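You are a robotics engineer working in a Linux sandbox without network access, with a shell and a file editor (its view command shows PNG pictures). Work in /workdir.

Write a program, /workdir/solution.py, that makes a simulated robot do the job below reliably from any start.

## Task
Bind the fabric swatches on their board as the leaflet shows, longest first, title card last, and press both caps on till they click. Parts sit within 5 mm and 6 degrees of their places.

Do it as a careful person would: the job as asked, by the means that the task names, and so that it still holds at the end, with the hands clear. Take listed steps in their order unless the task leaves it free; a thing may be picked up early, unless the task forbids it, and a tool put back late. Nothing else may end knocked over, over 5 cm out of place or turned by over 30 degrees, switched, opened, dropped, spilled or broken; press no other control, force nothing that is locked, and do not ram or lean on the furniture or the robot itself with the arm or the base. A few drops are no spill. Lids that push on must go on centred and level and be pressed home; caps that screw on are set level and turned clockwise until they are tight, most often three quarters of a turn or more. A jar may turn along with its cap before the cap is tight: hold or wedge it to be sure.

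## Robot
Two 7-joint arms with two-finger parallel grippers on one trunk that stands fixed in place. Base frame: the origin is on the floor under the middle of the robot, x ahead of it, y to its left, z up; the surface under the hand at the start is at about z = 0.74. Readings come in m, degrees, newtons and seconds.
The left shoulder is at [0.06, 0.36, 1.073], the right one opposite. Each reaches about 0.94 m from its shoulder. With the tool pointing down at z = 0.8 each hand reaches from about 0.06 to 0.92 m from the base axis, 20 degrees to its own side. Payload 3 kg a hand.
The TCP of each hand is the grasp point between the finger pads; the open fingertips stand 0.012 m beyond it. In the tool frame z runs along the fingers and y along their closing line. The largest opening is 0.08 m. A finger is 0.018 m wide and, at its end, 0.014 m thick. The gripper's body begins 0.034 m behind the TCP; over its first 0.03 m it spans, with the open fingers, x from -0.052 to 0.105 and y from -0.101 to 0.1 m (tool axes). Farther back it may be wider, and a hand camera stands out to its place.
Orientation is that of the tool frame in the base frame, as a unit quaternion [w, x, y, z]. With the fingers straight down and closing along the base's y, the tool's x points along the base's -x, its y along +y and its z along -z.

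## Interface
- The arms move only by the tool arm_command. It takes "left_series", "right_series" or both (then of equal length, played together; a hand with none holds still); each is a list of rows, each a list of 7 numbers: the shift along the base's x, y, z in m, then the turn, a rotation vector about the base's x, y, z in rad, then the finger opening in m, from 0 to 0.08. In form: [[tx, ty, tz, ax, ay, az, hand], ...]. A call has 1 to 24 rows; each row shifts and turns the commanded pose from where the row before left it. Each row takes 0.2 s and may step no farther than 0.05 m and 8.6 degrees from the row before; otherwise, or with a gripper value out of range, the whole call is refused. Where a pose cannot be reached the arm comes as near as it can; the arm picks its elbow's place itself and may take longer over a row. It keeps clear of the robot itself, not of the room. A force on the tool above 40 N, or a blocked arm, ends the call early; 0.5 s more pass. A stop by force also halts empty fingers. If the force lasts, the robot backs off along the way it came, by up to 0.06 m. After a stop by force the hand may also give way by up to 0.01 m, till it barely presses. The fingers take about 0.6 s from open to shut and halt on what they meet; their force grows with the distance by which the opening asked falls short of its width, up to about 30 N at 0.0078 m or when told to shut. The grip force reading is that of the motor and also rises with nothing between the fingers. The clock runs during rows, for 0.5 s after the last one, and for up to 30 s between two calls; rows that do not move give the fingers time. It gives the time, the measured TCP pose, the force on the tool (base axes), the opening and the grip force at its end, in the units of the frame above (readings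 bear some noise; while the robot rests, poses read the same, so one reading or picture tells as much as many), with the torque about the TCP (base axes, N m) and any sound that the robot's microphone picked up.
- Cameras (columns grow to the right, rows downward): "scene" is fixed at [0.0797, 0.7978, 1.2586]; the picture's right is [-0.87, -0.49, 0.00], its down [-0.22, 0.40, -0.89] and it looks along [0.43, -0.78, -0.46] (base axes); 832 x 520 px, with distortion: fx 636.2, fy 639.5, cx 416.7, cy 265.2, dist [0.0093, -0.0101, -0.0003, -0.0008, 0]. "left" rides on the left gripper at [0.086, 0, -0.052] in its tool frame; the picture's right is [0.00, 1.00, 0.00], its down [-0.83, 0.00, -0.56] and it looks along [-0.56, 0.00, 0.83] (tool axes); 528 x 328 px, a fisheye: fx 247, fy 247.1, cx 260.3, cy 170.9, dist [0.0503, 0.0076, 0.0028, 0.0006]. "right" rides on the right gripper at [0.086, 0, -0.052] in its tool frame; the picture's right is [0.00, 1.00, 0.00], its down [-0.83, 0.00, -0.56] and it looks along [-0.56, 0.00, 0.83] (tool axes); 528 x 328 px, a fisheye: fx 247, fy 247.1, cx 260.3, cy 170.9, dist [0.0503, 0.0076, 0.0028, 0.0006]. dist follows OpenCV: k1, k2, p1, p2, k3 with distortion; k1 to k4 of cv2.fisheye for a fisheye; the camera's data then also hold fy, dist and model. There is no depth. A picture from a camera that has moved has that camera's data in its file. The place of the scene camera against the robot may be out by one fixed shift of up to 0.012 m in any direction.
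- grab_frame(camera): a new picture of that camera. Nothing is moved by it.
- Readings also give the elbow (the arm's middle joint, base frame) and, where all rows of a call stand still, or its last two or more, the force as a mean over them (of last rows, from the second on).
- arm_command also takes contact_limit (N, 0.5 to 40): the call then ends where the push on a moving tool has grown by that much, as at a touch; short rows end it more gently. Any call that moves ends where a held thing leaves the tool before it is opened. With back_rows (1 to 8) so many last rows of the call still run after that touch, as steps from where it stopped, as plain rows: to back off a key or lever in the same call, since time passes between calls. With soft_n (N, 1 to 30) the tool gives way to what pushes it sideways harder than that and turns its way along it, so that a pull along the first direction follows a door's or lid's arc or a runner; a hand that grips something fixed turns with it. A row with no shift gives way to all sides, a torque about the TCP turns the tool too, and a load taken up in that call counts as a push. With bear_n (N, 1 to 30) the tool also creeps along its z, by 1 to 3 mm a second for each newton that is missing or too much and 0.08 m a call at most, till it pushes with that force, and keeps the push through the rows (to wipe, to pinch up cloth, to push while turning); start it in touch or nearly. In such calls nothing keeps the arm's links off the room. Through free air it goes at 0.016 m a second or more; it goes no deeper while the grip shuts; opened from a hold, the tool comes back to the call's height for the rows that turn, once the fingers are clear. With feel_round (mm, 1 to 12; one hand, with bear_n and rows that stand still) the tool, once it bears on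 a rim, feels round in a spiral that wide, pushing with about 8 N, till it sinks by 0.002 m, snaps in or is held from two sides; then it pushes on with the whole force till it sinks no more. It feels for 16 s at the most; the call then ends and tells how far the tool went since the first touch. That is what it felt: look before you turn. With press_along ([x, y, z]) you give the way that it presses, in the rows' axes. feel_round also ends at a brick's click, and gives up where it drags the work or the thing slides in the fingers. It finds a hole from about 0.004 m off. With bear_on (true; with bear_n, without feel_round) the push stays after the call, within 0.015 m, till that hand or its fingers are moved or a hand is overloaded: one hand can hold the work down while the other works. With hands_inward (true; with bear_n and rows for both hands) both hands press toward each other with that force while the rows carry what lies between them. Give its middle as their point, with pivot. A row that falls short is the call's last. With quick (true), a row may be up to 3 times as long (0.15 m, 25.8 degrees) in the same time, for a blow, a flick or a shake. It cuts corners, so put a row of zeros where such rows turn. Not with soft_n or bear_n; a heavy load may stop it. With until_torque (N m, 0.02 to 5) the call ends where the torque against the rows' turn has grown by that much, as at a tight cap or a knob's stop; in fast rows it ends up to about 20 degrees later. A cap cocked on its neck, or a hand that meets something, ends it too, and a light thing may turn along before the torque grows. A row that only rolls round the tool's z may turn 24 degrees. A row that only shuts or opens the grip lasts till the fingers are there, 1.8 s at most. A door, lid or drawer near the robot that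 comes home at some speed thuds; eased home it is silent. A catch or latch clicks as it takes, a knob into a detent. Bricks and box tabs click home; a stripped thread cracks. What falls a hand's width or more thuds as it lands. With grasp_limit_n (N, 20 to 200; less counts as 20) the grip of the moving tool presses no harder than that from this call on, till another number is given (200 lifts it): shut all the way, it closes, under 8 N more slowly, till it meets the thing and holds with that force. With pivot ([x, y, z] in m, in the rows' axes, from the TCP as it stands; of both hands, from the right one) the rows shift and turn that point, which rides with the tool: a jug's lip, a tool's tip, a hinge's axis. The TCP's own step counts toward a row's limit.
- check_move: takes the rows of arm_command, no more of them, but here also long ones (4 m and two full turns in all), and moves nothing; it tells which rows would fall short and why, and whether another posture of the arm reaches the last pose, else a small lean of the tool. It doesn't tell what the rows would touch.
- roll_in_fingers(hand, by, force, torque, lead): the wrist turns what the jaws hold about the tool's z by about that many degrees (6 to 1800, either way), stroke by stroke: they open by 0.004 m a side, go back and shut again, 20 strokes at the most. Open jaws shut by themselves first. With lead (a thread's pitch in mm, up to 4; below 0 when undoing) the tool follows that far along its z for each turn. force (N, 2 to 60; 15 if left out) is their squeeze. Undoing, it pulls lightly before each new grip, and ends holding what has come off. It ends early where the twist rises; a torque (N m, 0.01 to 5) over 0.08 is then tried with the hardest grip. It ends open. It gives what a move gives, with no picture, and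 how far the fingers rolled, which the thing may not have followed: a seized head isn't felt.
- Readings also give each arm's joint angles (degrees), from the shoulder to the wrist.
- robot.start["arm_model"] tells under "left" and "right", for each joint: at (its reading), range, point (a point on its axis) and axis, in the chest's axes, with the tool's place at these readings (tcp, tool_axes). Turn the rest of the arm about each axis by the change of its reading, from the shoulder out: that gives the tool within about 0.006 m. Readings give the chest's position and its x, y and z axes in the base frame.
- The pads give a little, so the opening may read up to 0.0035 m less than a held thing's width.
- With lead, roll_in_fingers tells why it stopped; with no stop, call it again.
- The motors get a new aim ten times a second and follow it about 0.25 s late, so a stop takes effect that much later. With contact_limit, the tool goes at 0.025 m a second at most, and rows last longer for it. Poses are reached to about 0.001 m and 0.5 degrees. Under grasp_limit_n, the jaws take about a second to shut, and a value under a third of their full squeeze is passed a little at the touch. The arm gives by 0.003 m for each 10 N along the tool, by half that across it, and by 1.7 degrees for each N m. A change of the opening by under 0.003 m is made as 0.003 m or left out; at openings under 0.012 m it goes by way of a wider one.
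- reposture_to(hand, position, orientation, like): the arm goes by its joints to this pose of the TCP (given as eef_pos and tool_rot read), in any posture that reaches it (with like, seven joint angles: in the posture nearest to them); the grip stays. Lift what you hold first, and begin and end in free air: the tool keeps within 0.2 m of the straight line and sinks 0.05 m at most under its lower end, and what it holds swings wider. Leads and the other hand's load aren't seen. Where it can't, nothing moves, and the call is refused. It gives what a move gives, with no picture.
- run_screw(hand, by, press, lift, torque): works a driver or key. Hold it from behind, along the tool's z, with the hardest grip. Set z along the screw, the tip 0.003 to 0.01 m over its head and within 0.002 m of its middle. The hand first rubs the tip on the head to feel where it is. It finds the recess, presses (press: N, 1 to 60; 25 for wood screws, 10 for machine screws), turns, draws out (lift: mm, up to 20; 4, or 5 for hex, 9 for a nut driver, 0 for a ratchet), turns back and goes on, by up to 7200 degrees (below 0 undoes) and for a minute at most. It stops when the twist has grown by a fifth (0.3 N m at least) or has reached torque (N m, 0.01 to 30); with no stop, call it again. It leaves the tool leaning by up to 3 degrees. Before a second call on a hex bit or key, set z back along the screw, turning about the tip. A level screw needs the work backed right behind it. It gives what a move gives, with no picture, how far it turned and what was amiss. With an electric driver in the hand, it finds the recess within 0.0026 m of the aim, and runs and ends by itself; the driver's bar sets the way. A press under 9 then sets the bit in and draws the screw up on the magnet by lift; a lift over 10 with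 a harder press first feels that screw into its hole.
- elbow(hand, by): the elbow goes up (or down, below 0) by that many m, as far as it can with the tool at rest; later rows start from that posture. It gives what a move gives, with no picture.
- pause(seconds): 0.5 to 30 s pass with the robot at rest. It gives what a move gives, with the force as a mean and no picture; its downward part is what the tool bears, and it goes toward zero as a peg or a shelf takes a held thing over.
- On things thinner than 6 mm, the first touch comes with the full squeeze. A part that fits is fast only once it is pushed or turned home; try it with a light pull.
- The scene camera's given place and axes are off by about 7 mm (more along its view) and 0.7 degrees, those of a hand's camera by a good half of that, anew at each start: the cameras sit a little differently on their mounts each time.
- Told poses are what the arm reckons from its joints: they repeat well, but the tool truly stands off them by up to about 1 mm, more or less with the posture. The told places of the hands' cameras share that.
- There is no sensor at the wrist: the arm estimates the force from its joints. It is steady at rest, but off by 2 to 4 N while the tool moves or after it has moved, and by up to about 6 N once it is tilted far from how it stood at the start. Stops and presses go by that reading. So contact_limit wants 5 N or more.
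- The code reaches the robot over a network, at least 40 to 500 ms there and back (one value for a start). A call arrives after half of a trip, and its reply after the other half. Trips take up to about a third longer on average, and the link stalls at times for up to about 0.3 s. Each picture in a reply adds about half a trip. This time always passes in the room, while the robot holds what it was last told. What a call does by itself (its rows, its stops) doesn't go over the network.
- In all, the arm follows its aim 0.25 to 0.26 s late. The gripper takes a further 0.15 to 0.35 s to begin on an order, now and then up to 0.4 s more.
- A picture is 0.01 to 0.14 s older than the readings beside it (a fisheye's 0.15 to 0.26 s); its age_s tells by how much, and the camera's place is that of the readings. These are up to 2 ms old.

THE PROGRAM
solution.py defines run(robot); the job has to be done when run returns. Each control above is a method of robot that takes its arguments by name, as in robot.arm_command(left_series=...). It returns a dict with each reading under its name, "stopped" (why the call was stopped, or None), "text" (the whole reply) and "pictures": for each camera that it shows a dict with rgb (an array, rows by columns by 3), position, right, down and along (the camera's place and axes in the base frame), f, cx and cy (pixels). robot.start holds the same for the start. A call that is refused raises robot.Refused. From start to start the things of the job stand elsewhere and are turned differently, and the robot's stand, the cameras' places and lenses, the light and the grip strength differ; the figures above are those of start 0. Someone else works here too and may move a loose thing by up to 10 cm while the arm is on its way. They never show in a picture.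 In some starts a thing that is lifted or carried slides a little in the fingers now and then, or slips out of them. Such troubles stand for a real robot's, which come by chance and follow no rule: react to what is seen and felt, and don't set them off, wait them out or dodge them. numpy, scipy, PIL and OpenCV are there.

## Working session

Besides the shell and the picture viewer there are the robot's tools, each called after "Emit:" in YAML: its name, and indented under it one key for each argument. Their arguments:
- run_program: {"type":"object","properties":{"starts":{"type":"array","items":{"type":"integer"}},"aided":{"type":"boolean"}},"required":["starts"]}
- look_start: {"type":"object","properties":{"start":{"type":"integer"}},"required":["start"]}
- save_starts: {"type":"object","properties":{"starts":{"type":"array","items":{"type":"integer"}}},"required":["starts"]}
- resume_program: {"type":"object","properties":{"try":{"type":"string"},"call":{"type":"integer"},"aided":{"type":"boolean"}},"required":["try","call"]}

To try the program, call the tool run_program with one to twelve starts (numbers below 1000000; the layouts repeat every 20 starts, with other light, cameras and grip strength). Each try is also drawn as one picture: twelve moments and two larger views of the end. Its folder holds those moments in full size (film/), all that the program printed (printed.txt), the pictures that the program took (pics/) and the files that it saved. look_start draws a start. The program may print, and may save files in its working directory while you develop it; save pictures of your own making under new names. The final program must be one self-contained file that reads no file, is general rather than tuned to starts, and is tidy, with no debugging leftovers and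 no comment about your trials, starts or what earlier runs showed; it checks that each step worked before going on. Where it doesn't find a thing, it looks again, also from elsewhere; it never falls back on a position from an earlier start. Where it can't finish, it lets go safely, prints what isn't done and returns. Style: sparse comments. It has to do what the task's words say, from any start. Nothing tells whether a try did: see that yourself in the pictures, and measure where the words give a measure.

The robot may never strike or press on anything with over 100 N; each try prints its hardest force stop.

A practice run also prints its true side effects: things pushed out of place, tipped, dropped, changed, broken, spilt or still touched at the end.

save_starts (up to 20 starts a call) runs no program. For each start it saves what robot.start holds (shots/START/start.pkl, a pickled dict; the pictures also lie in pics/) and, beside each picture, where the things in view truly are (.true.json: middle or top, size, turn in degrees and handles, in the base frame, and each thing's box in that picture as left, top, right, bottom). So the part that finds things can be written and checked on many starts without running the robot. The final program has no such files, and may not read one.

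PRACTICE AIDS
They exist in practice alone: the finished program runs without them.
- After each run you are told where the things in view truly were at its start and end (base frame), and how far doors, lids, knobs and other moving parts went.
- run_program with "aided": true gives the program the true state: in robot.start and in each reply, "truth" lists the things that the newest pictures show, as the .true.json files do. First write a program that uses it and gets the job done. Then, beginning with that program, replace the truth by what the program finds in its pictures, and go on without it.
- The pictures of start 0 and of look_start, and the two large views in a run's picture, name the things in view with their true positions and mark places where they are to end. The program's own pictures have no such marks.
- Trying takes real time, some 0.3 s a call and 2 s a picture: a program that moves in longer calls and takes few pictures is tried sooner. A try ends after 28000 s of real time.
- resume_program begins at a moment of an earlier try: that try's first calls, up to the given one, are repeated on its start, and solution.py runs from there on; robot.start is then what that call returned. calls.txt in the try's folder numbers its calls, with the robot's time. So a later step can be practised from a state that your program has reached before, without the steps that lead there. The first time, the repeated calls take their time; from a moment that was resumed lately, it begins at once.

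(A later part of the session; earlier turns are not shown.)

```bash
cd /workdir/dev; cat p1_head.py p2_view.py p3_cards.py
```

```text
"""Binds the fabric swatches on their board, longest first, title card last, and presses both caps on."""
import copy

import cv2
import numpy as np
from scipy.optimize import linear_sum_assignment
from scipy.spatial import cKDTree
from scipy.spatial.transform import Rotation

MM = 0.001
UP = np.array([0.0, 0.0, 1.0])
NOTHING = np.empty((0, 3))
TABLE = 0.74
CARRY = TABLE + 0.1
OPEN_TABLE, MID_TABLE = np.array([[0.40, -0.40], [0.72, 0.46]]), np.array([0.55, 0, TABLE])
LEAFLET_SLOPE = 0.5

LENGTHS = np.array([168, 153, 138, 123, 108, 93, 78, 63]) * MM
TITLE = len(LENGTHS) - 1
WIDTH, THICK, HOLE_R, HOLE_GAP, MARGIN = 56 * MM, 5 * MM, 3.25 * MM, 32 * MM, 13 * MM
BACKING = 54.4 * MM
HOLES = np.array([[0, HOLE_GAP / 2, 0], [0, -HOLE_GAP / 2, 0]])
ON_REST, SPINE_TOP = TABLE + 16 * MM, TABLE + 5 * MM

BOARD_L, BOARD_W, BOARD_END = 195 * MM, 72 * MM, 30 * MM
BOARD_TOP, POST_TOP, POST_R = TABLE + 12 * MM, TABLE + 62 * MM, 2.25 * MM
WOOD, VIVID = np.array([0.27, -0.45]), 0.13

# A cap's profile as (height over its middle, radius), and the height of its middle when it is home.
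CAP_R, CAP_H = 8.2 * MM, 16 * MM
CAP_PROFILE = np.array([(8.4, 2), (7.4, 5.5), (5.4, 8.15), (-7, 8.15), (-7.8, 7.3)]) * MM
CAP_HOME = TABLE + 60 * MM


def turn(yaw, pitch=0.0):
    """Frame whose x heads toward yaw and rises by pitch (degrees)."""
    (c, cp), (s, sp) = np.cos(np.radians([yaw, pitch])), np.sin(np.radians([yaw, pitch]))
    return np.array([[c * cp, -s, -c * sp], [s * cp, c, -s * sp], [sp, 0, cp]])


def heading(axis):
    return np.degrees(np.arctan2(axis[1], axis[0]))


def elevation(axis):
    return np.degrees(np.arctan2(axis[2], np.hypot(axis[0], axis[1])))


def frame_along(axis):
    return turn(heading(axis), elevation(axis) - 90)


def wrap(angle):
    return (angle + 180) % 360 - 180


def spin(vector):
    return Rotation.from_rotvec(vector).as_matrix()


def at_height(p, z):
    return np.array([p[0], p[1], z])


def apart(a, b):
    return float(np.hypot(a[0] - b[0], a[1] - b[1]))


def lattice(xs, ys, zs=(0.0,)):
    return np.stack(np.meshgrid(xs, ys, zs, indexing="ij"), -1).reshape(-1, 3)


def patch(x0, x1, half_width, z, step=4 * MM):
    xs = np.linspace(x0, x1, int((x1 - x0) / step) + 2)
    return lattice(xs, np.linspace(-half_width, half_width, int(2 * half_width / step) + 2), [z])


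def circle(count):
    angles = np.arange(count) * 2 * np.pi / count
    return np.stack([np.cos(angles), np.sin(angles), np.zeros(count)], 1)


def ramp(x, low, high):
    return np.clip((x - low) / (high - low), 0, 1)


def twist(matrix):
    return Rotation.from_matrix(matrix).as_rotvec()


def solve(matrix, values):
    return np.linalg.lstsq(matrix, values, rcond=None)[0]


class Thing:
    """A loose part with a pose, in the base frame or, while it is held, in the tool's."""

    face_down = False

    def __init__(self, place, axes):
        self.place, self.axes, self.support = place, axes, 0.0

    @property
    def yaw(self):
        return heading(self.axes[:, 0])

    @property
    def tilt(self):
        return 90 - elevation(self.axes[:, 2])

    def points(self, local):
        return self.place + np.asarray(local) @ self.axes.T

    def moved(self, place, axes=None):
        twin = copy.copy(self)
        twin.place, twin.axes = place, self.axes if axes is None else axes
        return twin

    def held_by(self, tcp, axes):
        return self.moved((self.place - tcp) @ axes, axes.T @ self.axes)

    def carried_by(self, tcp, axes):
        return self.moved(tcp + axes @ self.place, axes @ self.axes)

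    def tool_pose(self, place, axes):
        """Pose of the hand that brings this held thing to the given pose."""
        tool = axes @ self.axes.T
        return place - tool @ self.place, tool

    def gaps(self, points):
        """Level distances of the points from it; below 0 over and under it."""
        ways = circle(16) @ turn(self.yaw).T
        return (points @ ways.T - (self.corners() @ ways.T).max(0)).max(1)


# ---------------------------------------------------------------- pictures

class Camera:
    """What has been learnt of one hand camera: its mounting error and its colour cast."""

    def __init__(self):
        self.error = np.zeros(6)
        self.gain = np.ones(3, np.float32)
        self.casts = []
        self.sightings = []

    def learn_cast(self, view):
        points = lattice(np.arange(0.36, 0.76, 0.01), np.arange(-0.45, 0.55, 0.01), [TABLE])
        raw = view.pick(view.rgb, points[view.sees(points)])
        raw = raw[(raw.min(1) > 25) & (raw.max(1) < 250)]
        if len(raw) < 200:
            return
        chroma = np.log(raw / raw[:, 1:2])
        mode = np.median(chroma, 0)
        for radius in (0.15, 0.08, 0.05):
            near = np.linalg.norm(chroma - mode, axis=1) < radius
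            if near.any():
                mode = chroma[near].mean(0)
        self.casts.append(mode)
        self.gain = np.exp(np.median(self.casts, 0)).astype(np.float32)

    def calibrate(self):
        """Fits the mounting error to cards' holes that were seen from several places; returns their scatter."""
        def misses(error):
            self.error = error
            out = [error[:3] / np.radians(0.4), error[3:] / (4 * MM)]
            for group in self.sightings:
                seen = np.array([view.hit(pixels, ON_REST)[:, :2] for view, pixels, _ in group])
                sigma = np.array([s for _, _, s in group])
                loose = np.hypot(sigma, 0.25 * MM)
                middles, gaps = seen.mean(1), seen[:, 0] - seen[:, 1]
                gap = np.average(gaps, 0, sigma ** -2)
                out.append(((middles - np.average(middles, 0, loose ** -2)) / loose[:, None]).ravel())
                out.append(((gaps - gap * HOLE_GAP / np.linalg.norm(gap)) / sigma[:, None]).ravel())
            return np.concatenate(out)

        error = self.error
        for scale in (30, 8, 3, 2, 2):
            miss = misses(error)
            slope = np.array([misses(error + step) - miss for step in 1e-5 * np.eye(6)]).T / 1e-5
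            weight = 1 / np.sqrt(1 + (miss / scale) ** 2)
            weight[:6] = 1
            error = error - solve(slope * weight[:, None], miss * weight)
        self.error, scatter = error, []
        for group in self.sightings:
            places = np.array([view.hit(pixels, ON_REST).mean(0) for view, pixels, _ in group])
            scatter.extend(np.linalg.norm(places - places.mean(0), axis=1))
        return float(np.percentile(scatter, 90)) if scatter else np.inf


class View:
    """A hand camera's picture, with the pose of the hand that took it."""

    def __init__(self, picture, camera, tcp, axes, opening):
        self.camera, self.tcp, self.axes = camera, tcp, axes
        self.rgb = np.asarray(picture["rgb"], np.float32)
        self.told_place = np.array(picture["position"], float)
        self.told_axes = Rotation.from_matrix(np.array([picture[k] for k in ("right", "down", "along")]).T).as_matrix()
        self.focal = np.array([picture["f"], picture["fy"]])
        self.middle = np.array([picture["cx"], picture["cy"]])
        self.lens = np.array(picture["dist"], float)
        self.clear = self._clear_part(opening)

    @property
    def place(self):
        return self.told_place + self.told_axes @ self.camera.error[3:]

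    @property
    def frame(self):
        return self.told_axes @ spin(self.camera.error[:3])

    def _stretch(self, angle):
        return 1 + sum(k * angle ** (2 * i + 2) for i, k in enumerate(self.lens))

    def project(self, points):
        q = (points - self.place) @ self.frame
        off = np.hypot(q[..., 0], q[..., 1]) + 1e-12
        angle = np.arctan2(off, q[..., 2])
        return q[..., :2] * (angle * self._stretch(angle) / off)[..., None] * self.focal + self.middle

    def hit(self, pixels, z):
        """Where the pixels' rays meet the level plane at z."""
        m = (pixels - self.middle) / self.focal
        angle = off = np.linalg.norm(m, axis=-1, keepdims=True) + 1e-12
        for _ in range(8):
            angle = off / self._stretch(angle)
        ray = np.concatenate([m * np.sin(angle) / off, np.cos(angle)], -1) @ self.frame.T
        return self.place + ray * (z - self.place[2]) / ray[..., 2:]

    def _clear_part(self, opening):
        rows, cols = np.indices(self.rgb.shape[:2])
        clear = (np.hypot(cols - self.middle[0], rows - self.middle[1]) < 1.1 * self.focal[0]).astype(np.uint8)
        clear[:2] = clear[-2:] = clear[:, :2] = clear[:, -2:] = 0
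        for side in (-1, 1):
            pad = lattice([-0.011, 0.011], side * (opening / 2 + np.array([-0.001, 0.017])), [-0.011, 0.012])
            root = lattice([-0.013, 0.013], side * (opening / 2 + np.array([0.008, 0.03])), [-0.04, -0.022])
            heel = lattice([-0.02, 0.023], side * np.array([0.045, 0.105]), [-0.06, -0.035])
            for part in (pad, np.vstack([root, pad[(pad[:, 2] < 0) & (abs(pad[:, 1]) > opening / 2)]]), heel):
                self._blank(clear, self.tcp + part @ self.axes.T)
        return clear

    def _blank(self, clear, corners):
        cv2.fillConvexPoly(clear, cv2.convexHull(np.round(self.project(corners)).astype(np.int32)), 0)

    def without(self, *bodies):
        """The same picture, leaving out what the convex bodies with these corners hide."""
        twin = copy.copy(self)
        twin.clear = self.clear.copy()
        for corners in bodies:
            self._blank(twin.clear, corners)
        return twin

    def pick(self, image, points, how=cv2.INTER_LINEAR):
        pixels = self.project(points).astype(np.float32).reshape(-1, 2)
        count = len(pixels)
        grid = np.resize(pixels, (count // 512 + 1, 512, 2))
        values = cv2.remap(image, grid, None, how, borderMode=cv2.BORDER_CONSTANT)
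        return values.reshape(-1, *image.shape[2:])[:count].reshape(points.shape[:-1] + image.shape[2:])

    def sees(self, points):
        return self.pick(self.clear, points, cv2.INTER_NEAREST) > 0

    def colour(self, points):
        """Colours at the points, balanced so that the table is grey."""
        return np.maximum(self.pick(self.rgb, points, cv2.INTER_CUBIC), 0) / self.camera.gain

    def yellowness(self):
        return -chroma(cv2.GaussianBlur(self.rgb, (0, 0), 0.7) / self.camera.gain)[..., 1]

    def grain(self, points):
        """Size of a pixel on a level surface at the points."""
        reach = np.linalg.norm(points - self.place, axis=-1)
        return reach / self.focal[0] * np.sqrt(reach / np.maximum(self.place[2] - points[..., 2], MM))


def chroma(colour):
    """Logarithms of red and blue over green."""
    logs = np.log(colour + 6)
    return np.stack([logs[..., 0] - logs[..., 1], logs[..., 2] - logs[..., 1]], -1)


def level_grid(centre, half_x, half_y, step, z):
    xs, ys = centre[0] + np.arange(-half_x, half_x, step), centre[1] + np.arange(-half_y, half_y, step)
    return lattice(xs, ys, [z]).reshape(len(xs), len(ys), 3)


def peaks(score, floor, spacing):
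    top = cv2.dilate(score, np.ones((spacing, spacing), np.uint8))
    found = np.argwhere((score >= top) & (score > floor))
    return sorted(map(tuple, found), key=lambda at: -score[at])


def ring(radius):
    half = int(np.ceil(radius)) + 1
    rows, cols = np.indices((2 * half + 1, 2 * half + 1)) - half
    return (abs(np.hypot(rows, cols) - radius) < 0.6).astype(np.uint8)


def best_step(strength, offsets):
    """Place and height of the peak of each row, preferring those near offset 0."""
    at = np.argmax((strength * np.exp(-0.8 * (offsets / offsets[-1]) ** 2))[:, 1:-1], 1) + 1
    rows = np.arange(len(at))
    for _ in range(3):
        at = np.clip(at + np.argmax([strength[rows, at + k] for k in (-1, 0, 1)], 0) - 1, 1, len(offsets) - 2)
    a, b, c = (strength[rows, at + k] for k in (-1, 0, 1))
    shift = np.clip(0.5 * (a - c) / np.minimum(a - 2 * b + c, -1e-9), -1, 1)
    return offsets[at] + shift * (offsets[1] - offsets[0]), np.where((b >= a) & (b >= c), b, 0)


# ---------------------------------------------------------------- cards

class Card(Thing):
    """Its frame lies on its top face midway between the holes, with x toward the punched end."""

    width = WIDTH

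    def __init__(self, place, axes, length=None, title=False):
        super().__init__(place, axes)
        self.length, self.title, self.tint, self.grain = length, title, np.zeros(2), MM

    def corners(self, margin=0.0):
        ends = [MARGIN - (self.length or LENGTHS[TITLE]) - margin, MARGIN + margin]
        return self.points(lattice(ends, [-WIDTH / 2 - margin, WIDTH / 2 + margin], [-THICK, 0]))

    def skin(self):
        return self.points(patch(MARGIN - self.length, MARGIN, WIDTH / 2, 0))

    def lies_like(self, other):
        near = np.linalg.norm(self.place - other.place) < 8 * MM and np.linalg.norm(self.axes - other.axes) < 0.15
        return near and self.face_down == other.face_down


def card_edges(card):
    """Points on a card's edges, their normals, their weights and whether they lie on its outline."""
    rows = [(hole + HOLE_R * normal, normal, 1.0, False) for normal in circle(16) for hole in HOLES]
    for y in np.linspace(-24, 24, 13) * MM:
        rows.append(([MARGIN, y, 0], [1, 0, 0], 0.8, True))
        if not (card.title or card.face_down):
            rows.append(([-MARGIN, y, 0], [1, 0, 0], 0.3, False))
    body_width = BACKING if card.face_down and not card.title else WIDTH
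    for x in np.arange(10 * MM, MARGIN - min(card.length or LENGTHS[TITLE], 0.11) + 5 * MM, -4 * MM):
        width, weight = (WIDTH, 0.6) if x > -MARGIN else (body_width, 0.4)
        rows += [([x, side * width / 2, 0], [0, side, 0], weight, True) for side in (-1, 1)]
    return [np.array(column) for column in zip(*rows)]


def edge_misses(view, card, edges, half, grain):
    """For each edge point: how far off it shows, how clearly, whether it counts, and how a move of the card shifts it."""
    local, normals, _, outline = edges
    offsets = np.linspace(-half, half, 21)
    spread = np.where(np.arange(len(local)) < 32, 0.3, 1.3)[:, None] * np.linspace(-1, 1, 3) * MM
    probes = (local[:, None, None] + offsets[None, :, None, None] * normals[:, None, None]
              + spread[:, None, :, None] * np.cross(normals, UP)[:, None, None])
    step = 0.6 * grain * normals[:, None, None]
    ahead, behind = (view.colour(card.points(probes + s * step)).mean(2) for s in (1, -1))
    bright = np.maximum(ahead, behind).max((1, 2))[:, None] + 15
    shift, strength = best_step(np.linalg.norm(ahead - behind, axis=2) / bright, offsets)

    eye = (view.place - card.place) @ card.axes - local
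    facing = np.sum(eye * normals, 1)
    flank_shows = outline & (facing * THICK > 0.5 * MM * eye[:, 2])
    usable = view.sees(card.points(probes[:, ::10, 1])).all(1) & ~flank_shows
    # An edge point fixes the card only across the plane through the edge and the camera.
    across = normals - np.outer(facing / eye[:, 2], UP)
    return shift, strength, usable, np.hstack([across, np.cross(local, across)])


def fit_card(views, card, keep_tilt=True, windows=(2.5, 1.5, 1.0)):
    """The card moved onto its edges in the pictures."""
    card, edges, first = copy.copy(card), card_edges(card), card
    weights = np.tile(edges[2], len(views))
    free = [0, 1, 2, 5] if keep_tilt else list(range(6))
    for window in windows:
        grain = float(np.mean([view.grain(card.place) for view in views]))
        half = max(window * MM, 2 * grain)
        misses = [edge_misses(view, card, edges, half, grain) for view in views]
        shift, strength, usable, jacobian = map(np.concatenate, zip(*misses))
        weight, jacobian = weights * usable * ramp(strength, 0.03, 0.12), jacobian[:, free]
        drift = np.r_[(card.place - first.place) @ card.axes, twist(first.axes.T @ card.axes)][free]
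        prior = np.diag(0.3 * grain / np.array([0.01, 0.01, 0.01, 0.1, 0.2, 0.2])[free])
        move, miss = np.zeros(6), shift
        for scale in np.geomspace(half, 0.5 * grain, 6):
            w = weight / np.sqrt(1 + (miss / scale) ** 2)
            move[free] = solve(np.vstack([jacobian * w[:, None], prior]), np.r_[shift * w, -prior @ drift])
            miss = shift - jacobian @ move[free]
        card.place, card.axes = card.points(move[:3]), card.axes @ spin(move[3:])
    good = (strength > 0.05) & (abs(miss) < max(0.45 * MM, 0.9 * grain))
    card.support = float(np.sum(good * usable * weights) / max(np.sum(usable * weights), 35 * len(views)))
    card.grain = grain
    return card


def light_spots(colour):
    light = cv2.GaussianBlur(np.log(colour.mean(2) + 10), (0, 0), 0.8)
    return cv2.morphologyEx(light, cv2.MORPH_TOPHAT, np.ones((5, 5), np.uint8))


def fabric_profile(view, card):
    """Chroma, pattern strength and visibility of the strip behind the card's header, by millimetres from its end."""
    xs = MARGIN - np.arange(-4, 200) * MM
    points = card.points(lattice(xs, np.arange(-25, 26) * MM)).reshape(len(xs), 51, 3)
    colour, seen = view.colour(points), view.sees(points)
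    spots, lanes = light_spots(colour), [np.s_[:, 1:10], np.s_[:, 41:50]]
    pattern = np.stack([spots[lane].max(1) for lane in lanes], 1)
    pattern = cv2.morphologyEx(pattern, cv2.MORPH_CLOSE, np.ones((9, 1), np.uint8))
    tint = np.stack([chroma(colour[lane].mean(1)) for lane in lanes], 1)
    visible = np.stack([seen[lane].all(1) for lane in lanes], 1)
    return tint[4:], pattern[4:], visible[4:]


def read_fabric(view, card):
    """Sets the card's tint and, if its far end shows, its length; returns how much it looks like fabric."""
    tint, pattern, visible = fabric_profile(view, card)
    near = visible[30:58]
    if near.sum() < 16:
        return 0.0
    card.tint, usual = tint[30:58][near].mean(0), np.median(pattern[30:58][near])
    tint = cv2.blur(tint, (1, 7))
    off = np.linalg.norm(tint - card.tint, axis=2)
    vivid = np.linalg.norm(card.tint)
    like = 1 - ramp(off, 0.03 + 0.3 * vivid, 0.05 + 0.6 * vivid)
    if vivid < VIVID:
        like = np.minimum(like, ramp(pattern / max(usual, 1e-3), 0.35, 0.65))
    votes = ((2 * like - 1) * visible).sum(1)
    end = 55 + int(np.argmax(np.cumsum(votes[55:185])))
    card.length = (end + (5 if vivid < VIVID else 1)) * MM if visible[end - 4:end + 10].any(1).all() else None
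    dyed = ramp(vivid, 0.1, 0.4) * (0.5 if np.linalg.norm(card.tint - WOOD) < 0.16 else 1)
    return float(np.mean(like[30:58][near]) * max(ramp(usual, 0.03, 0.1), dyed))


def starts_in_place(view, card, tint):
    """Whether the card's colour or pattern begins where its pose wants it, and not a header's length farther back."""
    xs = np.arange(4, 11) if card.title else np.arange(-25, -14)
    points = card.points(lattice(xs * MM, np.arange(-25, 26) * MM)).reshape(len(xs), 51, 3)
    colour, shown = view.colour(points), view.sees(points)
    if shown.mean() < 0.5:
        return False
    if card.title:
        return is_title(np.median(colour[shown], 0))
    if np.linalg.norm(tint) < VIVID:
        darkest, usual = np.percentile(colour[shown], (3, 50))
        return darkest > 0.55 * usual and np.percentile(light_spots(colour)[shown], 90) > 0.075
    return np.linalg.norm(chroma(colour[shown].mean(0)) - tint) < 0.55 * np.linalg.norm(tint)


def shows_back(view, card):
    """Whether the title card shows no lettering, or a swatch its bare backing; if hidden, what was known."""
    points = card.points(lattice(np.arange(-42, -6) * MM, np.arange(-23, 24) * MM)).reshape(36, 47, 3)
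    colour, shown = view.colour(points), view.sees(points)
    body, behind, header = np.s_[:26], np.s_[22:26], np.s_[33:]
    if min(shown[rows].mean() for rows in (body, behind, header)) < 0.5:
        return card.face_down
    if card.title:
        red, green, _ = cv2.blur(colour, (3, 3))[body][shown[body]].T + 1
        return np.ptp(np.percentile(red - green * np.median(red / green), (20, 90))) < 0.16 * np.median(green)
    seam = np.subtract(*(np.log(np.median(colour[rows][shown[rows]], 0) + 6) for rows in (behind, header)))
    return abs(seam).max() < 0.22 and np.percentile(light_spots(colour)[body][shown[body]], 95) < 0.05


def is_title(colour):
    return chroma(colour)[0] < -0.3


def best_free_fit(views, guesses):
    return max((fit_card(views, guess, False, (3.5, 2.0, 1.0)) for guess in guesses), key=lambda fit: fit.support)


def best_pose(view, card):
    """The card fitted as lying level or, where that fits clearly worse, as tilted."""
    card.face_down = shows_back(view, fit_card([view], card))
    level = fit_card([view], card)
    margin = 0.02 + 0.06 * ramp(level.grain, 0.7 * MM, 1.1 * MM)
    if level.support + margin > 0.99 or level.grain > 1.3 * MM:
        return level
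    tilts = (0, 0), (0, 12), (0, -12), (0, 26), (0, -26), (16, 0), (-16, 0), (16, 16), (-16, 16)
    guesses = [card.moved(card.place, card.axes @ spin(np.radians([roll, pitch, 0]))) for roll, pitch in tilts]
    free = best_free_fit([view], guesses)
    possible = free.corners()[:, 2].min() > TABLE - 5 * MM
    return free if possible and free.tilt > 4 and free.support > level.support + margin else level


def triangulate(views, cards):
    """The pose of a card that each of the pictures shows as one of these."""
    holes = []
    for hole in HOLES:
        across = [frame_along(card.points(hole) - view.place).T[:2] for view, card in zip(views, cards)]
        holes.append(solve(np.vstack(across), np.concatenate([a @ view.place for a, view in zip(across, views)])))
    left = holes[0] - holes[1]
    axes = turn(heading(left) - 90) @ spin([np.radians(elevation(left)), 0, 0])
    return best_free_fit(views, [cards[0].moved(np.mean(holes, 0), axes @ spin([0, pitch, 0]))
                                 for pitch in np.radians([0, 12, -12, 26, -26, 40, -40])])


def hole_pairs(view):
    """Middles and headings of the pairs of dark spots that may be a card's holes."""
    step, height = 0.8 * MM, view.place[2] - ON_REST
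    grid = level_grid(view.place, min(0.3, 1.5 * height), min(0.32, 1.7 * height), step, ON_REST)
    light = cv2.GaussianBlur(np.log(view.colour(grid)[..., 1] + 10), (0, 0), 1.0)
    usable = cv2.erode((view.sees(grid) & (view.grain(grid) < 2.1 * MM)).astype(np.uint8), ring(7))
    score = (cv2.erode(light, ring(5.8 * MM / step)) - cv2.GaussianBlur(light, (0, 0), 1.3)) * usable
    holes = [grid[at] for at in peaks(score, 0.12, 9)[:80]]
    for i, a in enumerate(holes):
        for b in holes[:i]:
            scale = HOLE_GAP / max(apart(a, b), MM)
            if 1 - 0.055 / height < scale < 1.06 + 0.012 / height:
                middle = (a + b) / 2
                yield view.place + (middle - view.place) * (scale if abs(scale - 1) > 0.04 else 1), heading(a - b)


def find_cards(view, tints=None):
    """The cards whose two holes show in the picture: level ones or, in any pose, those of the given tints."""
    plain = lattice(np.array([-9, -6.5, 6.5, 9]) * MM, np.linspace(-23, 23, 12) * MM)
    cards = []
    for middle, across in hole_pairs(view):
        header = view.colour(middle + plain @ turn(across + 90).T)
        header = header[chroma(header)[:, 1] > -0.25]
        if len(header) < 0.65 * len(plain):
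            continue
        if np.log(header[:, 1] + 10).std() > 0.3 or chroma(header).std(0).max() > 0.07:
            continue
        title = is_title(header.mean(0))
        if not title and np.linalg.norm(chroma(header.mean(0))) > 0.22:
            continue
        options, scores = [], []
        for side in (90, -90):
            card = Card(middle, turn(across + side), title=title)
            card = fit_card([view], card) if tints is None else best_pose(view, card)
            score = read_fabric(view, card) * card.support
            card.face_down = tints is not None and shows_back(view, card)
            if title:
                score *= card.tint[0] < -0.3
            elif card.face_down:
                score = 0.5 * ramp(card.support, 0.7, 0.83) * (card.grain < 1.4 * MM)
            elif tints is not None:
                score *= 1 - ramp(min(np.linalg.norm(card.tint - tint) for tint in tints), 0.09, 0.16)
            options.append(card)
            scores.append(score)
        card = options[int(np.argmax(scores))]
        if card.support > 0.5 and max(scores) > 0.3 and min(scores) < 0.8 * max(scores):
            cards.append(card)
    return cards
```

```bash
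cd /workdir/dev; cat p4_brass.py p5_hand.py
```

```text
# ---------------------------------------------------------------- posts and caps

def post_outline(view, tip, floor):
    """Points on the outline of a post that shows down to floor, and their level normals."""
    depths, radii = np.array([0, 3 * MM, POST_TOP - floor]), np.array([1.3 * MM, POST_R, POST_R])
    away = tip - view.place
    bearing, distance = np.arctan2(away[1], away[0]), np.hypot(away[0], away[1])
    angles = bearing + np.arange(24) * np.pi / 12
    support = (distance * np.cos(angles - bearing)[:, None] + radii) / (depths - away[2])
    depth, radius = (column[np.argmax(support, 1)] for column in (depths, radii))
    if distance > 1.5 * POST_R:
        flank = np.linspace(depths[1], depths[2], 9)[1:-1]
        tangent = np.arccos(-POST_R / distance)
        angles = np.r_[angles, np.repeat([bearing + tangent, bearing - tangent], len(flank))]
        depth, radius = np.r_[depth, flank, flank], np.r_[radius, np.full(2 * len(flank), POST_R)]
    normals = np.stack([np.cos(angles), np.sin(angles), 0 * angles], 1)
    return tip + radius[:, None] * normals - np.outer(depth, UP), normals


def brass_edges(view, points, normals, half):
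    """How far along their normals the points lie from where brass ends, and how clear that edge is."""
    grain = view.grain(points).mean()
    half = max(half, 2 * grain)
    offsets = np.linspace(-half, half, 21)
    probes = points[:, None] + offsets[:, None] * normals[:, None]
    inner, outer = (view.colour(probes + s * 0.7 * grain * normals[:, None]) for s in (-1, 1))
    bright = np.maximum(inner, outer).max((1, 2))[:, None] + 15
    shift, strength = best_step((inner - outer) @ np.array([0.3, 0.5, -1.0]) / bright, offsets)
    return shift, ramp(strength, 0.01, 0.06) * view.sees(probes[:, ::10]).all(1)


def robust_step(normals, shift, weight, prior, grain):
    """The move that brings an outline onto its edges, and the misses that remain; its size may give a little."""
    jacobian, miss = np.column_stack([normals, np.ones(len(normals))]), shift
    for scale in np.geomspace(4 * grain, 0.5 * grain, 6):
        w = weight / np.sqrt(1 + (miss / scale) ** 2)
        x = solve(np.vstack([jacobian * w[:, None], np.diag([*prior, 1])]), np.r_[shift * w, 0, 0, 0, 0])
        miss = shift - jacobian @ x
    return x[:3], miss


def fit_post(view, tip, floor):
    """A post's tip moved onto its outline, and how many points of the outline agree."""
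    tip, grain = at_height(tip, POST_TOP), float(view.grain(tip))
    for half in (1.8, 1.2, 1.0):
        points, normals = post_outline(view, tip, floor)
        shift, weight = brass_edges(view, points, normals, half * MM)
        behind = view.hit(view.project(points), floor)
        weight *= np.where(np.linalg.norm((behind - tip)[:, :2], axis=1) > HOLE_R + 0.6 * MM, 1, 0.25)
        move, miss = robust_step(normals, shift, weight, (0.05, 0.05, 1), grain)
        tip = tip + move
    return tip, float(np.sum(weight[abs(miss) < max(0.4 * MM, grain)]))


class Board:
    """Its frame lies midway between the posts, with x toward the end that they stand at."""

    def __init__(self, left, right, grain):
        self.tips = np.array([at_height(left, POST_TOP), at_height(right, POST_TOP)])
        self.place, self.yaw, self.grain = self.tips.mean(0), wrap(heading(left - right) - 90), grain

    def points(self, local):
        """Local x and y, with z as in the base frame."""
        return at_height(self.place, 0) + np.asarray(local) @ turn(self.yaw).T

    def stands_like(self, other):
        return other is not None and apart(self.place, other.place) < 0.012 and abs(wrap(self.yaw - other.yaw)) < 8

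    def posts(self, floor):
        rim = (POST_R + MM) * circle(8)
        return [np.vstack([at_height(tip, floor) + rim, tip + MM * UP + rim]) for tip in self.tips]

    def stack(self, count, margin=0.0):
        layers = [lattice([MARGIN - LENGTHS[i] - margin, MARGIN + margin], [-WIDTH / 2 - margin, WIDTH / 2 + margin],
                          [BOARD_TOP, stack_top(i + 1)]) for i in range(count)]
        return [self.points(layer) for layer in layers]


def stack_top(count):
    return BOARD_TOP + count * THICK


def find_tips(view, floor):
    """Places where the picture shows a thin upright brass rod between floor and the posts' height."""
    yellow = view.yellowness()
    thin = cv2.morphologyEx(yellow, cv2.MORPH_TOPHAT, np.ones((21, 21), np.uint8))
    pixels = np.argwhere((thin > 0.22) & (yellow > 0.3) & (view.clear > 0))[:, ::-1]
    tips = view.hit(pixels.astype(float), POST_TOP - 2 * MM)
    tips = tips[(view.grain(tips) < 1.8 * MM) & (np.sum((tips - view.place) * view.frame[:, 2], 1) > 0)]
    if not len(tips):
        return []
    away = (tips - view.place) * [1, 1, 0]
    away /= np.linalg.norm(away, axis=1, keepdims=True) + 1e-9
    clear = POST_R + 1.2 * MM + view.grain(tips)[:, None]
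    beside = np.cross(away, UP) * clear
    rod = tips - np.linspace(0, 0.8 * (POST_TOP - 2 * MM - floor), 7)[:, None, None] * UP
    core = view.pick(yellow, rod)
    contrast = core - np.maximum(view.pick(yellow, rod + beside), view.pick(yellow, rod - beside))
    end = core[0] - view.pick(yellow, tips + away * clear)
    score = np.minimum(np.sort(contrast, 0)[:5].mean(0), end) + 0.1 * (contrast[0] + end)
    found = []
    for i in np.argsort(-score)[:600]:
        if score[i] > 0.2 and all(apart(tips[i], tip) > 5 * MM for tip, _ in found):
            found.append((tips[i], float(score[i])))
    fits = [(*fit_post(view, tip, floor), score) for tip, score in found[:12]]
    return [(tip, score) for tip, agree, score in fits if agree > 4]


def is_wood(colour):
    red, blue = np.moveaxis(chroma(colour), -1, 0)
    return (red > 0.1) & (red < 0.42) & (blue < -0.14) & (blue > -0.62)


def rim_match(view, board, count):
    """How well wood fills the board's rim and ends outside it, from -1 to 1."""
    def border(grow, z):
        xs = np.linspace(BOARD_END - BOARD_L + 12 * MM, BOARD_END - 12 * MM, 20)
        sides = lattice(xs, [-BOARD_W / 2 - grow, BOARD_W / 2 + grow], [z])
        ends = lattice([BOARD_END - BOARD_L - grow, BOARD_END + grow], np.linspace(-24, 24, 10) * MM, [z])
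        return board.points(np.vstack([sides, ends]))

    view, shares = view.without(*board.stack(count, 2 * MM)), []
    for points, wood in ((border(-4 * MM, BOARD_TOP), True), (border(12 * MM, TABLE + 6 * MM), False)):
        points = points[view.sees(points)]
        shares.append(np.sum(2.0 * (is_wood(view.colour(points)) == wood) - 1) / (len(points) + 4))
    return float(min(shares))


def shows_cap(view, posts):
    """Whether a cap shows on a post at each of the places."""
    probes = posts[:, None] * [1, 1, 0] + (CAP_HOME + 5 * MM) * UP + 5 * MM * circle(8)
    return np.median(view.pick(view.yellowness(), probes), 1) > 0.65


def find_board(view, count, capped=False, known=None):
    """The board with that many cards and perhaps a cap on its left post, or None; a known place needs less proof."""
    tips = find_tips(view, stack_top(count))
    best, most = None, 0.0
    for right, first in tips:
        grain, around = float(view.grain(right)), right + HOLE_GAP * circle(180)
        partners = [(left, first) for left in around[shows_cap(view, around)]] if capped else tips
        for left, second in partners:
            board, score = Board(left, right, grain), min(first, second)
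            if abs(apart(left, right) - HOLE_GAP) > MM + 2 * grain or (known and abs(wrap(board.yaw - known.yaw)) > 90):
                continue
            match = rim_match(view, board, count) + 0.6 * (score > 0.6 and board.stands_like(known))
            if match > 0.3 and match * score > most:
                best, most = board, match * score
    return best


class Cap(Thing):
    """Its frame lies at its middle, with z toward the dome."""

    width = 2 * CAP_R
    shape = np.vstack([radius * circle(36) + height * UP for height, radius in CAP_PROFILE])

    def corners(self):
        return self.points(self.shape)

    def skin(self):
        return self.points(np.vstack([self.shape[::3], CAP_R * circle(12)]) * 1.1)


def cap_outline(view, cap):
    """Points on the cap's outline, in the plane through its middle that faces the camera, and their normals."""
    reach, frame = np.linalg.norm(cap.place - view.place), frame_along(cap.place - view.place)
    q = (cap.corners() - view.place) @ frame
    hull = cv2.convexHull((q[:, :2] / q[:, 2:] * reach).astype(np.float32))[:, 0]
    hull = np.vstack([hull, hull[:1]])
    way = np.r_[0, np.cumsum(np.linalg.norm(np.diff(hull, axis=0), axis=1))]
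    flat = np.stack([np.interp(np.linspace(0, way[-1], 40, endpoint=False), way, column) for column in hull.T], 1)
    along = np.roll(flat, -1, 0) - np.roll(flat, 1, 0)
    normals = along[:, ::-1] * [1, -1] / np.linalg.norm(along, axis=1, keepdims=True)
    return cap.place + flat @ frame[:, :2].T, normals @ frame[:, :2].T


def fit_cap(views, cap):
    """The cap moved onto its outline; with one picture it keeps its height."""
    grain = np.mean([np.linalg.norm(view.place - cap.place) / view.focal[0] for view in views])
    for half in (3.0, 1.8, 1.2):
        outlines = [cap_outline(view, cap) for view in views]
        shift, weight = np.hstack([brass_edges(view, *outline, half * MM) for view, outline in zip(views, outlines)])
        normals = np.vstack([normals for _, normals in outlines])
        move, miss = robust_step(normals, shift, weight, (0.05, 0.05, 0.05 if len(views) > 1 else 50), grain)
        cap = cap.moved(cap.place + move)
    shown = sum(view.sees(points).sum() for view, (points, _) in zip(views, outlines))
    agree = weight * np.exp(-0.5 * (miss / max(0.3 * MM, 0.6 * grain)) ** 2)
    cap.support = float(agree.sum() / max(shown, 25 * len(views)))
    return cap


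def brass_fill(view, cap):
    """How much more brass shows just inside the cap's outline than just outside."""
    points, normals = cap_outline(view, cap)
    probes = np.array([points - 1.2 * MM * normals, points + 1.2 * MM * normals])
    inner, outer = ramp(view.pick(view.yellowness(), probes), 0.4, 0.9)
    return float(np.mean((inner - outer) * view.sees(points)))


def bore_darkness(view, cap):
    """How much darker the middle of the cap's upper end is than all around it."""
    probes = cap.place + CAP_H / 2 * UP + np.array([MM, 5 * MM])[:, None, None] * circle(12)
    inner, outer = np.log(view.colour(probes)[..., 0] + 10)
    return float(np.percentile(outer, 20) - np.median(inner))


def best_cap(views, place, headings=36):
    """The cap near the place as it fits the pictures best: upright, on its head, on its side or on its dome's flank."""
    standing = fit_cap(views, Cap(place, turn(0)))
    domes = np.vstack([circle(headings), circle(headings // 2) - 1.38 * UP])
    lying = max((fit_cap(views, Cap(standing.place, frame_along(dome))) for dome in domes), key=lambda cap: cap.support)
    if lying.support > standing.support + 0.03:
        return lying
    if np.mean([bore_darkness(view, standing) for view in views]) > 0.1:
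        standing.axes = frame_along(-UP)
    return standing


def brass_blobs(view):
    """Pixels at the middles of the brass things of about a cap's size."""
    step, height = MM, view.place[2] - TABLE
    grid = level_grid(view.place, min(0.3, 2 * height), min(0.32, 2 * height), step, TABLE + CAP_H)
    yellow = view.pick(view.yellowness(), grid)
    usable = cv2.erode((view.sees(grid) & (view.grain(grid) < 2.1 * MM)).astype(np.uint8), ring(6))
    around = ring(17).astype(np.float32)
    core = cv2.blur(np.minimum(yellow, 1.1), (11, 11))
    score = cv2.GaussianBlur(core - cv2.filter2D(yellow, -1, around / around.sum()), (0, 0), 2) * usable * (core > 0.78)
    return [view.project(grid[at]) for at in peaks(score, 0.33, 15)[:8]]


# ---------------------------------------------------------------- moving

LENS = np.array([0.086, 0, -0.052])
# Boxes round the hand's body, its camera and the wrist (tool frame).
BODY = np.array([[[-0.023, -0.103, -0.06], [0.023, 0.103, -0.035]],
                 [[-0.053, -0.02, -0.12], [0.033, 0.02, -0.049]],
                 [[-0.033, -0.103, -0.12], [0.033, 0.103, -0.06]],
                 [[0.072, -0.018, -0.09], [0.113, 0.018, -0.049]],
                 [[-0.06, -0.06, -0.25], [0.06, 0.06, -0.12]]])
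BODY_CORNERS = np.vstack([lattice(*box.T) for box in BODY])


def posture(yaw, lean):
    """Tool axes with the camera toward yaw and the fingers leaning that way by lean (degrees)."""
    return turn(yaw, lean) * [1, -1, -1]


def lean_of(axes):
    return elevation(axes[:, 0])


def sight_angles(pose, points):
    """How far back from the tool's z the camera sees the points: its view begins at -4 degrees, the fingers at 48."""
    local = (points - pose[0]) @ pose[1] - LENS
    return np.degrees(np.arctan2(-local[:, 0], local[:, 2]))


def finger_depth(axes):
    """How far the fingertips stand below the TCP."""
    return 0.012 * -axes[2, 2] + 0.009 * abs(axes[2, 0])


def landing(pose, openings, points):
    """How far above the pose the hand, coming down with any of the openings, meets the table or a point."""
    inner, outer = np.array(openings) / 2
    finger = np.array([[[-0.009, inner, -0.012], [0.009, outer + 0.014, 0.012]],
                       [[-0.011, inner + 0.003, -0.024], [0.011, outer + 0.021, -0.012]],
                       [[-0.012, inner + 0.006, -0.036], [0.012, outer + 0.028, -0.024]]])
    boxes = np.vstack([finger, finger * [1, -1, 1], BODY[:4]])
    up = np.where(abs(pose[1][2]) < 1e-6, 1e-6, pose[1][2])
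    points = points[np.hypot(*(points - pose[0])[:, :2].T) < 0.14]
    times = (((points - pose[0]) @ pose[1]).T[None, None] - boxes[..., None]) / up[:, None]
    enter, leave = times.min(1).max(1), times.max(1).min(1)
    return float(np.max(leave[enter < leave], initial=TABLE - pose[0][2] - (boxes * up).min(1).sum(1).min()))


def strain(slack):
    return 2 * ramp(-slack, -0.035, 0) if slack > 2 * MM else np.inf


class Hand:
    def __init__(self, robot, name):
        self.robot, self.name = robot, name
        self.side = 1 if name == "left" else -1
        self.shoulder = np.array(robot.start["chest position"]) + robot.start["arm_model"][name]["point"][0]
        self.camera = Camera()
        self.grip, self.held, self.released = 0.08, None, None
        self.leaflet, self.parked, self.heard = np.inf, False, ""
        self._read(robot.start)

    def _read(self, reply):
        w, x, y, z = reply[self.name + "_tool_rot"]
        self.tcp, self.axes = np.array(reply[self.name + "_eef_pos"]), Rotation.from_quat([x, y, z, w]).as_matrix()
        self.opening, self.stopped, self.reply = reply[self.name + "_opening"], reply.get("stopped"), reply
        if self.held and ("left the tool" in (self.stopped or "") or abs(self.opening - self.held.width) > 5 * MM):
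            self._lose()
        self._listen(reply)

    def _lose(self):
        if self.held:
            self.released, self.held = self.load, None

    def _listen(self, reply):
        self.heard += "".join(line for line in reply["text"].splitlines() if line.startswith("heard"))

    @property
    def pose(self):
        return self.tcp, self.axes

    @property
    def load(self):
        """The held thing in the base frame."""
        return self.held.carried_by(*self.pose)

    @property
    def wound_up(self):
        joints = self.reply[self.name + "_joint angles"]
        return abs(joints[0]) > 75 or abs(joints[2]) > 65 or abs(joints[4]) > 100

    def soles(self):
        """Points on level patches right under the fingertips."""
        level = patch(-0.018, 0.018, 0.006, -finger_depth(self.axes)) @ turn(self.winding(self.axes)).T
        aside = (self.opening / 2 + 0.007) * self.axes[:, 1]
        return self.tcp + np.vstack([level + aside, level - aside])

    def winding(self, axes):
        """The tool's heading, counted the way that this wrist can turn."""
        middle = 115 * self.side
        return middle + wrap(heading(axes[:, 1]) + 90 - middle)

    def slack(self, *poses):
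        """Roughly how far the poses lie inside the arm's reach and the wrist's range, and in front of the leaflet."""
        spare = []
        for tcp, axes in poses:
            flange = tcp - 0.207 * axes[:, 2] - self.shoulder
            outward = flange - axes[:, 2] * (flange @ axes[:, 2])
            wrist = flange - 0.088 * outward / np.linalg.norm(outward)
            stretch = np.linalg.norm(wrist)
            forearm = elevation(wrist) - 12 - np.degrees(np.arccos(min(1, (stretch + 0.0476 / stretch) / 0.786)))
            bend = 90 + forearm - np.degrees(np.arcsin(axes[:, 2] @ turn(heading(flange))[:, 0]))
            roll = self.side * (self.winding(axes) - heading(flange))
            body = tcp + BODY_CORNERS @ axes.T
            gap = self.leaflet + np.min(LEAFLET_SLOPE * (body[:, 2] - TABLE) - body[:, 0])
            spare += [0.719 - stretch, min(roll + 32, 295 - roll, max(bend + 6, 1)) * 3 * MM, 3 * gap + 6 * MM]
        return min(spare)

    def drawn_in(self, tcp, axes):
        """The pose, or the nearest one toward the shoulder that has some slack."""
        inward = turn(heading(self.shoulder - tcp))[:, 0]
        poses = [(tcp + pull * inward, axes) for pull in np.arange(0, 0.2, 0.01)]
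        return max(poses, key=lambda pose: min(self.slack(pose), 0.01))

    def lookout(self, point, axes, height, slant=0.0):
        """The pose at that height from which the camera looks back at the point, about slant from straight down."""
        angle = np.radians(np.clip(lean_of(axes) + slant, 16, 36))
        ray, lens = axes @ [-np.sin(angle), 0, np.cos(angle)], axes @ LENS
        return point - lens - ray * (point[2] - height - lens[2]) / ray[2], axes

    def between(self, start, goal, shares):
        (p, a), (q, b) = start, goal
        first, last = self.winding(a), self.winding(b)
        rest = twist(turn(-last) @ b @ a.T @ turn(first))
        return [(p + t * (q - p), turn(first + t * (last - first)) @ spin(t * rest) @ turn(-first) @ a) for t in shares]

    def rows(self, start, goal, step=0.035):
        (_, a), (_, b) = self.between(start, goal, (0, 0.1))
        angle = 10 * np.degrees(np.linalg.norm(twist(b @ a.T)))
        count = int(np.ceil(max(np.linalg.norm(goal[0] - start[0]) / step, angle / 7.0, 1)))
        poses = self.between(start, goal, np.linspace(0, 1, count + 1))
        return [[*(q - p), *twist(b @ a.T), self.grip] for (p, a), (q, b) in zip(poses, poses[1:])]

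    def still(self, count):
        return [[0.0] * 6 + [self.grip]] * count

    def play(self, rows, **options):
        """Runs the rows; tells whether they ran to their end."""
        for i in range(0, len(rows), 24):
            series = {self.name + "_series": np.array(rows[i:i + 24], float).tolist()}
            self._read(self.robot.arm_command(**series, **options))
            self.parked = False
            if self.stopped or "out of reach" in self.reply["text"]:
                return False
        return True

    def move(self, tcp, axes=None, step=0.035, **options):
        goal = np.array(tcp, float), self.axes if axes is None else axes
        done = self.play(self.rows(self.pose, goal, step) + self.still(1), **options)
        return done and np.linalg.norm(self.tcp - goal[0]) < 4 * MM

    def rise(self, z=CARRY):
        return self.tcp[2] > z or self.move(at_height(self.tcp, z))

    def lower(self, tcp, axes):
        """Goes down to the pose, slowly at the end, or till something is touched; tells whether it got there."""
        near = tcp + 4 * MM * UP, axes
        self.play(self.rows(self.pose, near) + self.rows(near, (tcp, axes), MM) + self.still(1), contact_limit=9)
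        there = np.linalg.norm(self.tcp - tcp) < 2.5 * MM
        if self.stopped and there:
            self.move(self.tcp + 0.7 * MM * UP)
        return there

    def _via(self, start, goal):
        """A pose halfway, drawn toward the shoulder as far as the turn on the way needs."""
        (tcp, axes), = self.between(start, goal, [0.5])
        inward, enough = turn(heading(self.shoulder - tcp))[:, 0], min(self.slack(start, goal), 0.012)

        def slack(via):
            return min(enough, *(self.slack(*self.between(end, via, (0.3, 0.6, 0.99))) for end in (start, goal)))

        return max(((tcp + pull * inward, axes) for pull in np.arange(0, 0.15, 0.02)), key=slack)

    def _hop(self, tcp, axes, height):
        start, over, rows = self.pose, (at_height(tcp, height), axes), []
        if self.tcp[2] < height - 3 * MM:
            start = at_height(self.tcp, height), self.axes
            rows += self.rows(self.pose, start) + self.still(1)
        via = self._via(start, over)
        rows += self.rows(start, via) + self.rows(via, over) + self.still(1)
        if tcp[2] < height:
            rows += self.rows(over, (tcp, axes)) + self.still(1)
        return self.play(rows) and (np.linalg.norm(self.tcp - tcp) < 3 * MM or self.move(tcp, axes))

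    def travel(self, tcp, axes):
        """Goes over everything on the table to the pose; a wound-up arm is straightened on the way."""
        tcp, height = np.array(tcp, float), max(CARRY, tcp[2])
        if self._hop(tcp, axes, height):
            return True
        if self.stopped:
            return False
        self.park(straighten=True)
        return self._hop(tcp, axes, height)

    def park(self, straighten=False):
        if self.parked and not straighten:
            return
        tcp, axes = np.array([0.58, 0.44 * self.side, 0.92]), posture(35 * self.side, 5)
        if not self._hop(tcp, axes, tcp[2]) or straighten or self.wound_up:
            x, y, z, w = Rotation.from_matrix(axes).as_quat()
            try:
                self._read(self.robot.reposture_to(hand=self.name, position=tcp.tolist(), orientation=[w, x, y, z],
                                                   like=[-9, 8, 0, 135, 0, 35, -150]))
            except self.robot.Refused:
                return
        self.parked = True

    def settle(self, tcp, axes):
        """Corrects the pose until the held thing stands where it should."""
        lever = self.held.place
        for gain in (1.0, 0.8, 0.6, 0.6, 0.5, 0.6, 0.5, 0.5):
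            askew = twist(axes @ self.axes.T)
            miss = tcp + axes @ lever - self.tcp - self.axes @ lever
            if np.hypot(*miss[:2]) < 0.3 * MM and abs(miss[2]) < 1.2 * MM and np.linalg.norm(askew) < 0.012:
                return True
            askew = askew * (np.linalg.norm(askew) > 0.006)
            by = (miss - np.cross(askew, self.axes @ lever)) * gain
            if not self.play(self.rows(self.pose, (self.tcp + by, spin(askew * gain) @ self.axes))):
                return False
        return np.linalg.norm(miss) < 2 * MM

    def set_grip(self, opening, **options):
        self._lose()
        self.grip = opening
        self.play(self.still(4), **options)

    def grasp(self, thing, force):
        """Shuts the fingers; tells whether they hold something of the thing's width, and opens them again if not."""
        opening = self.grip
        self.set_grip(0.0, grasp_limit_n=force)
        if abs(self.opening - thing.width) < 3.5 * MM:
            self.held = thing.held_by(*self.pose)
        else:
            self.set_grip(opening)
        return self.held is not None

    def look(self):
        reply = self.robot.grab_frame(camera=self.name)
        self._listen(reply)
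        return View(reply["pictures"][self.name], self.camera, self.tcp, self.axes, self.opening)
```

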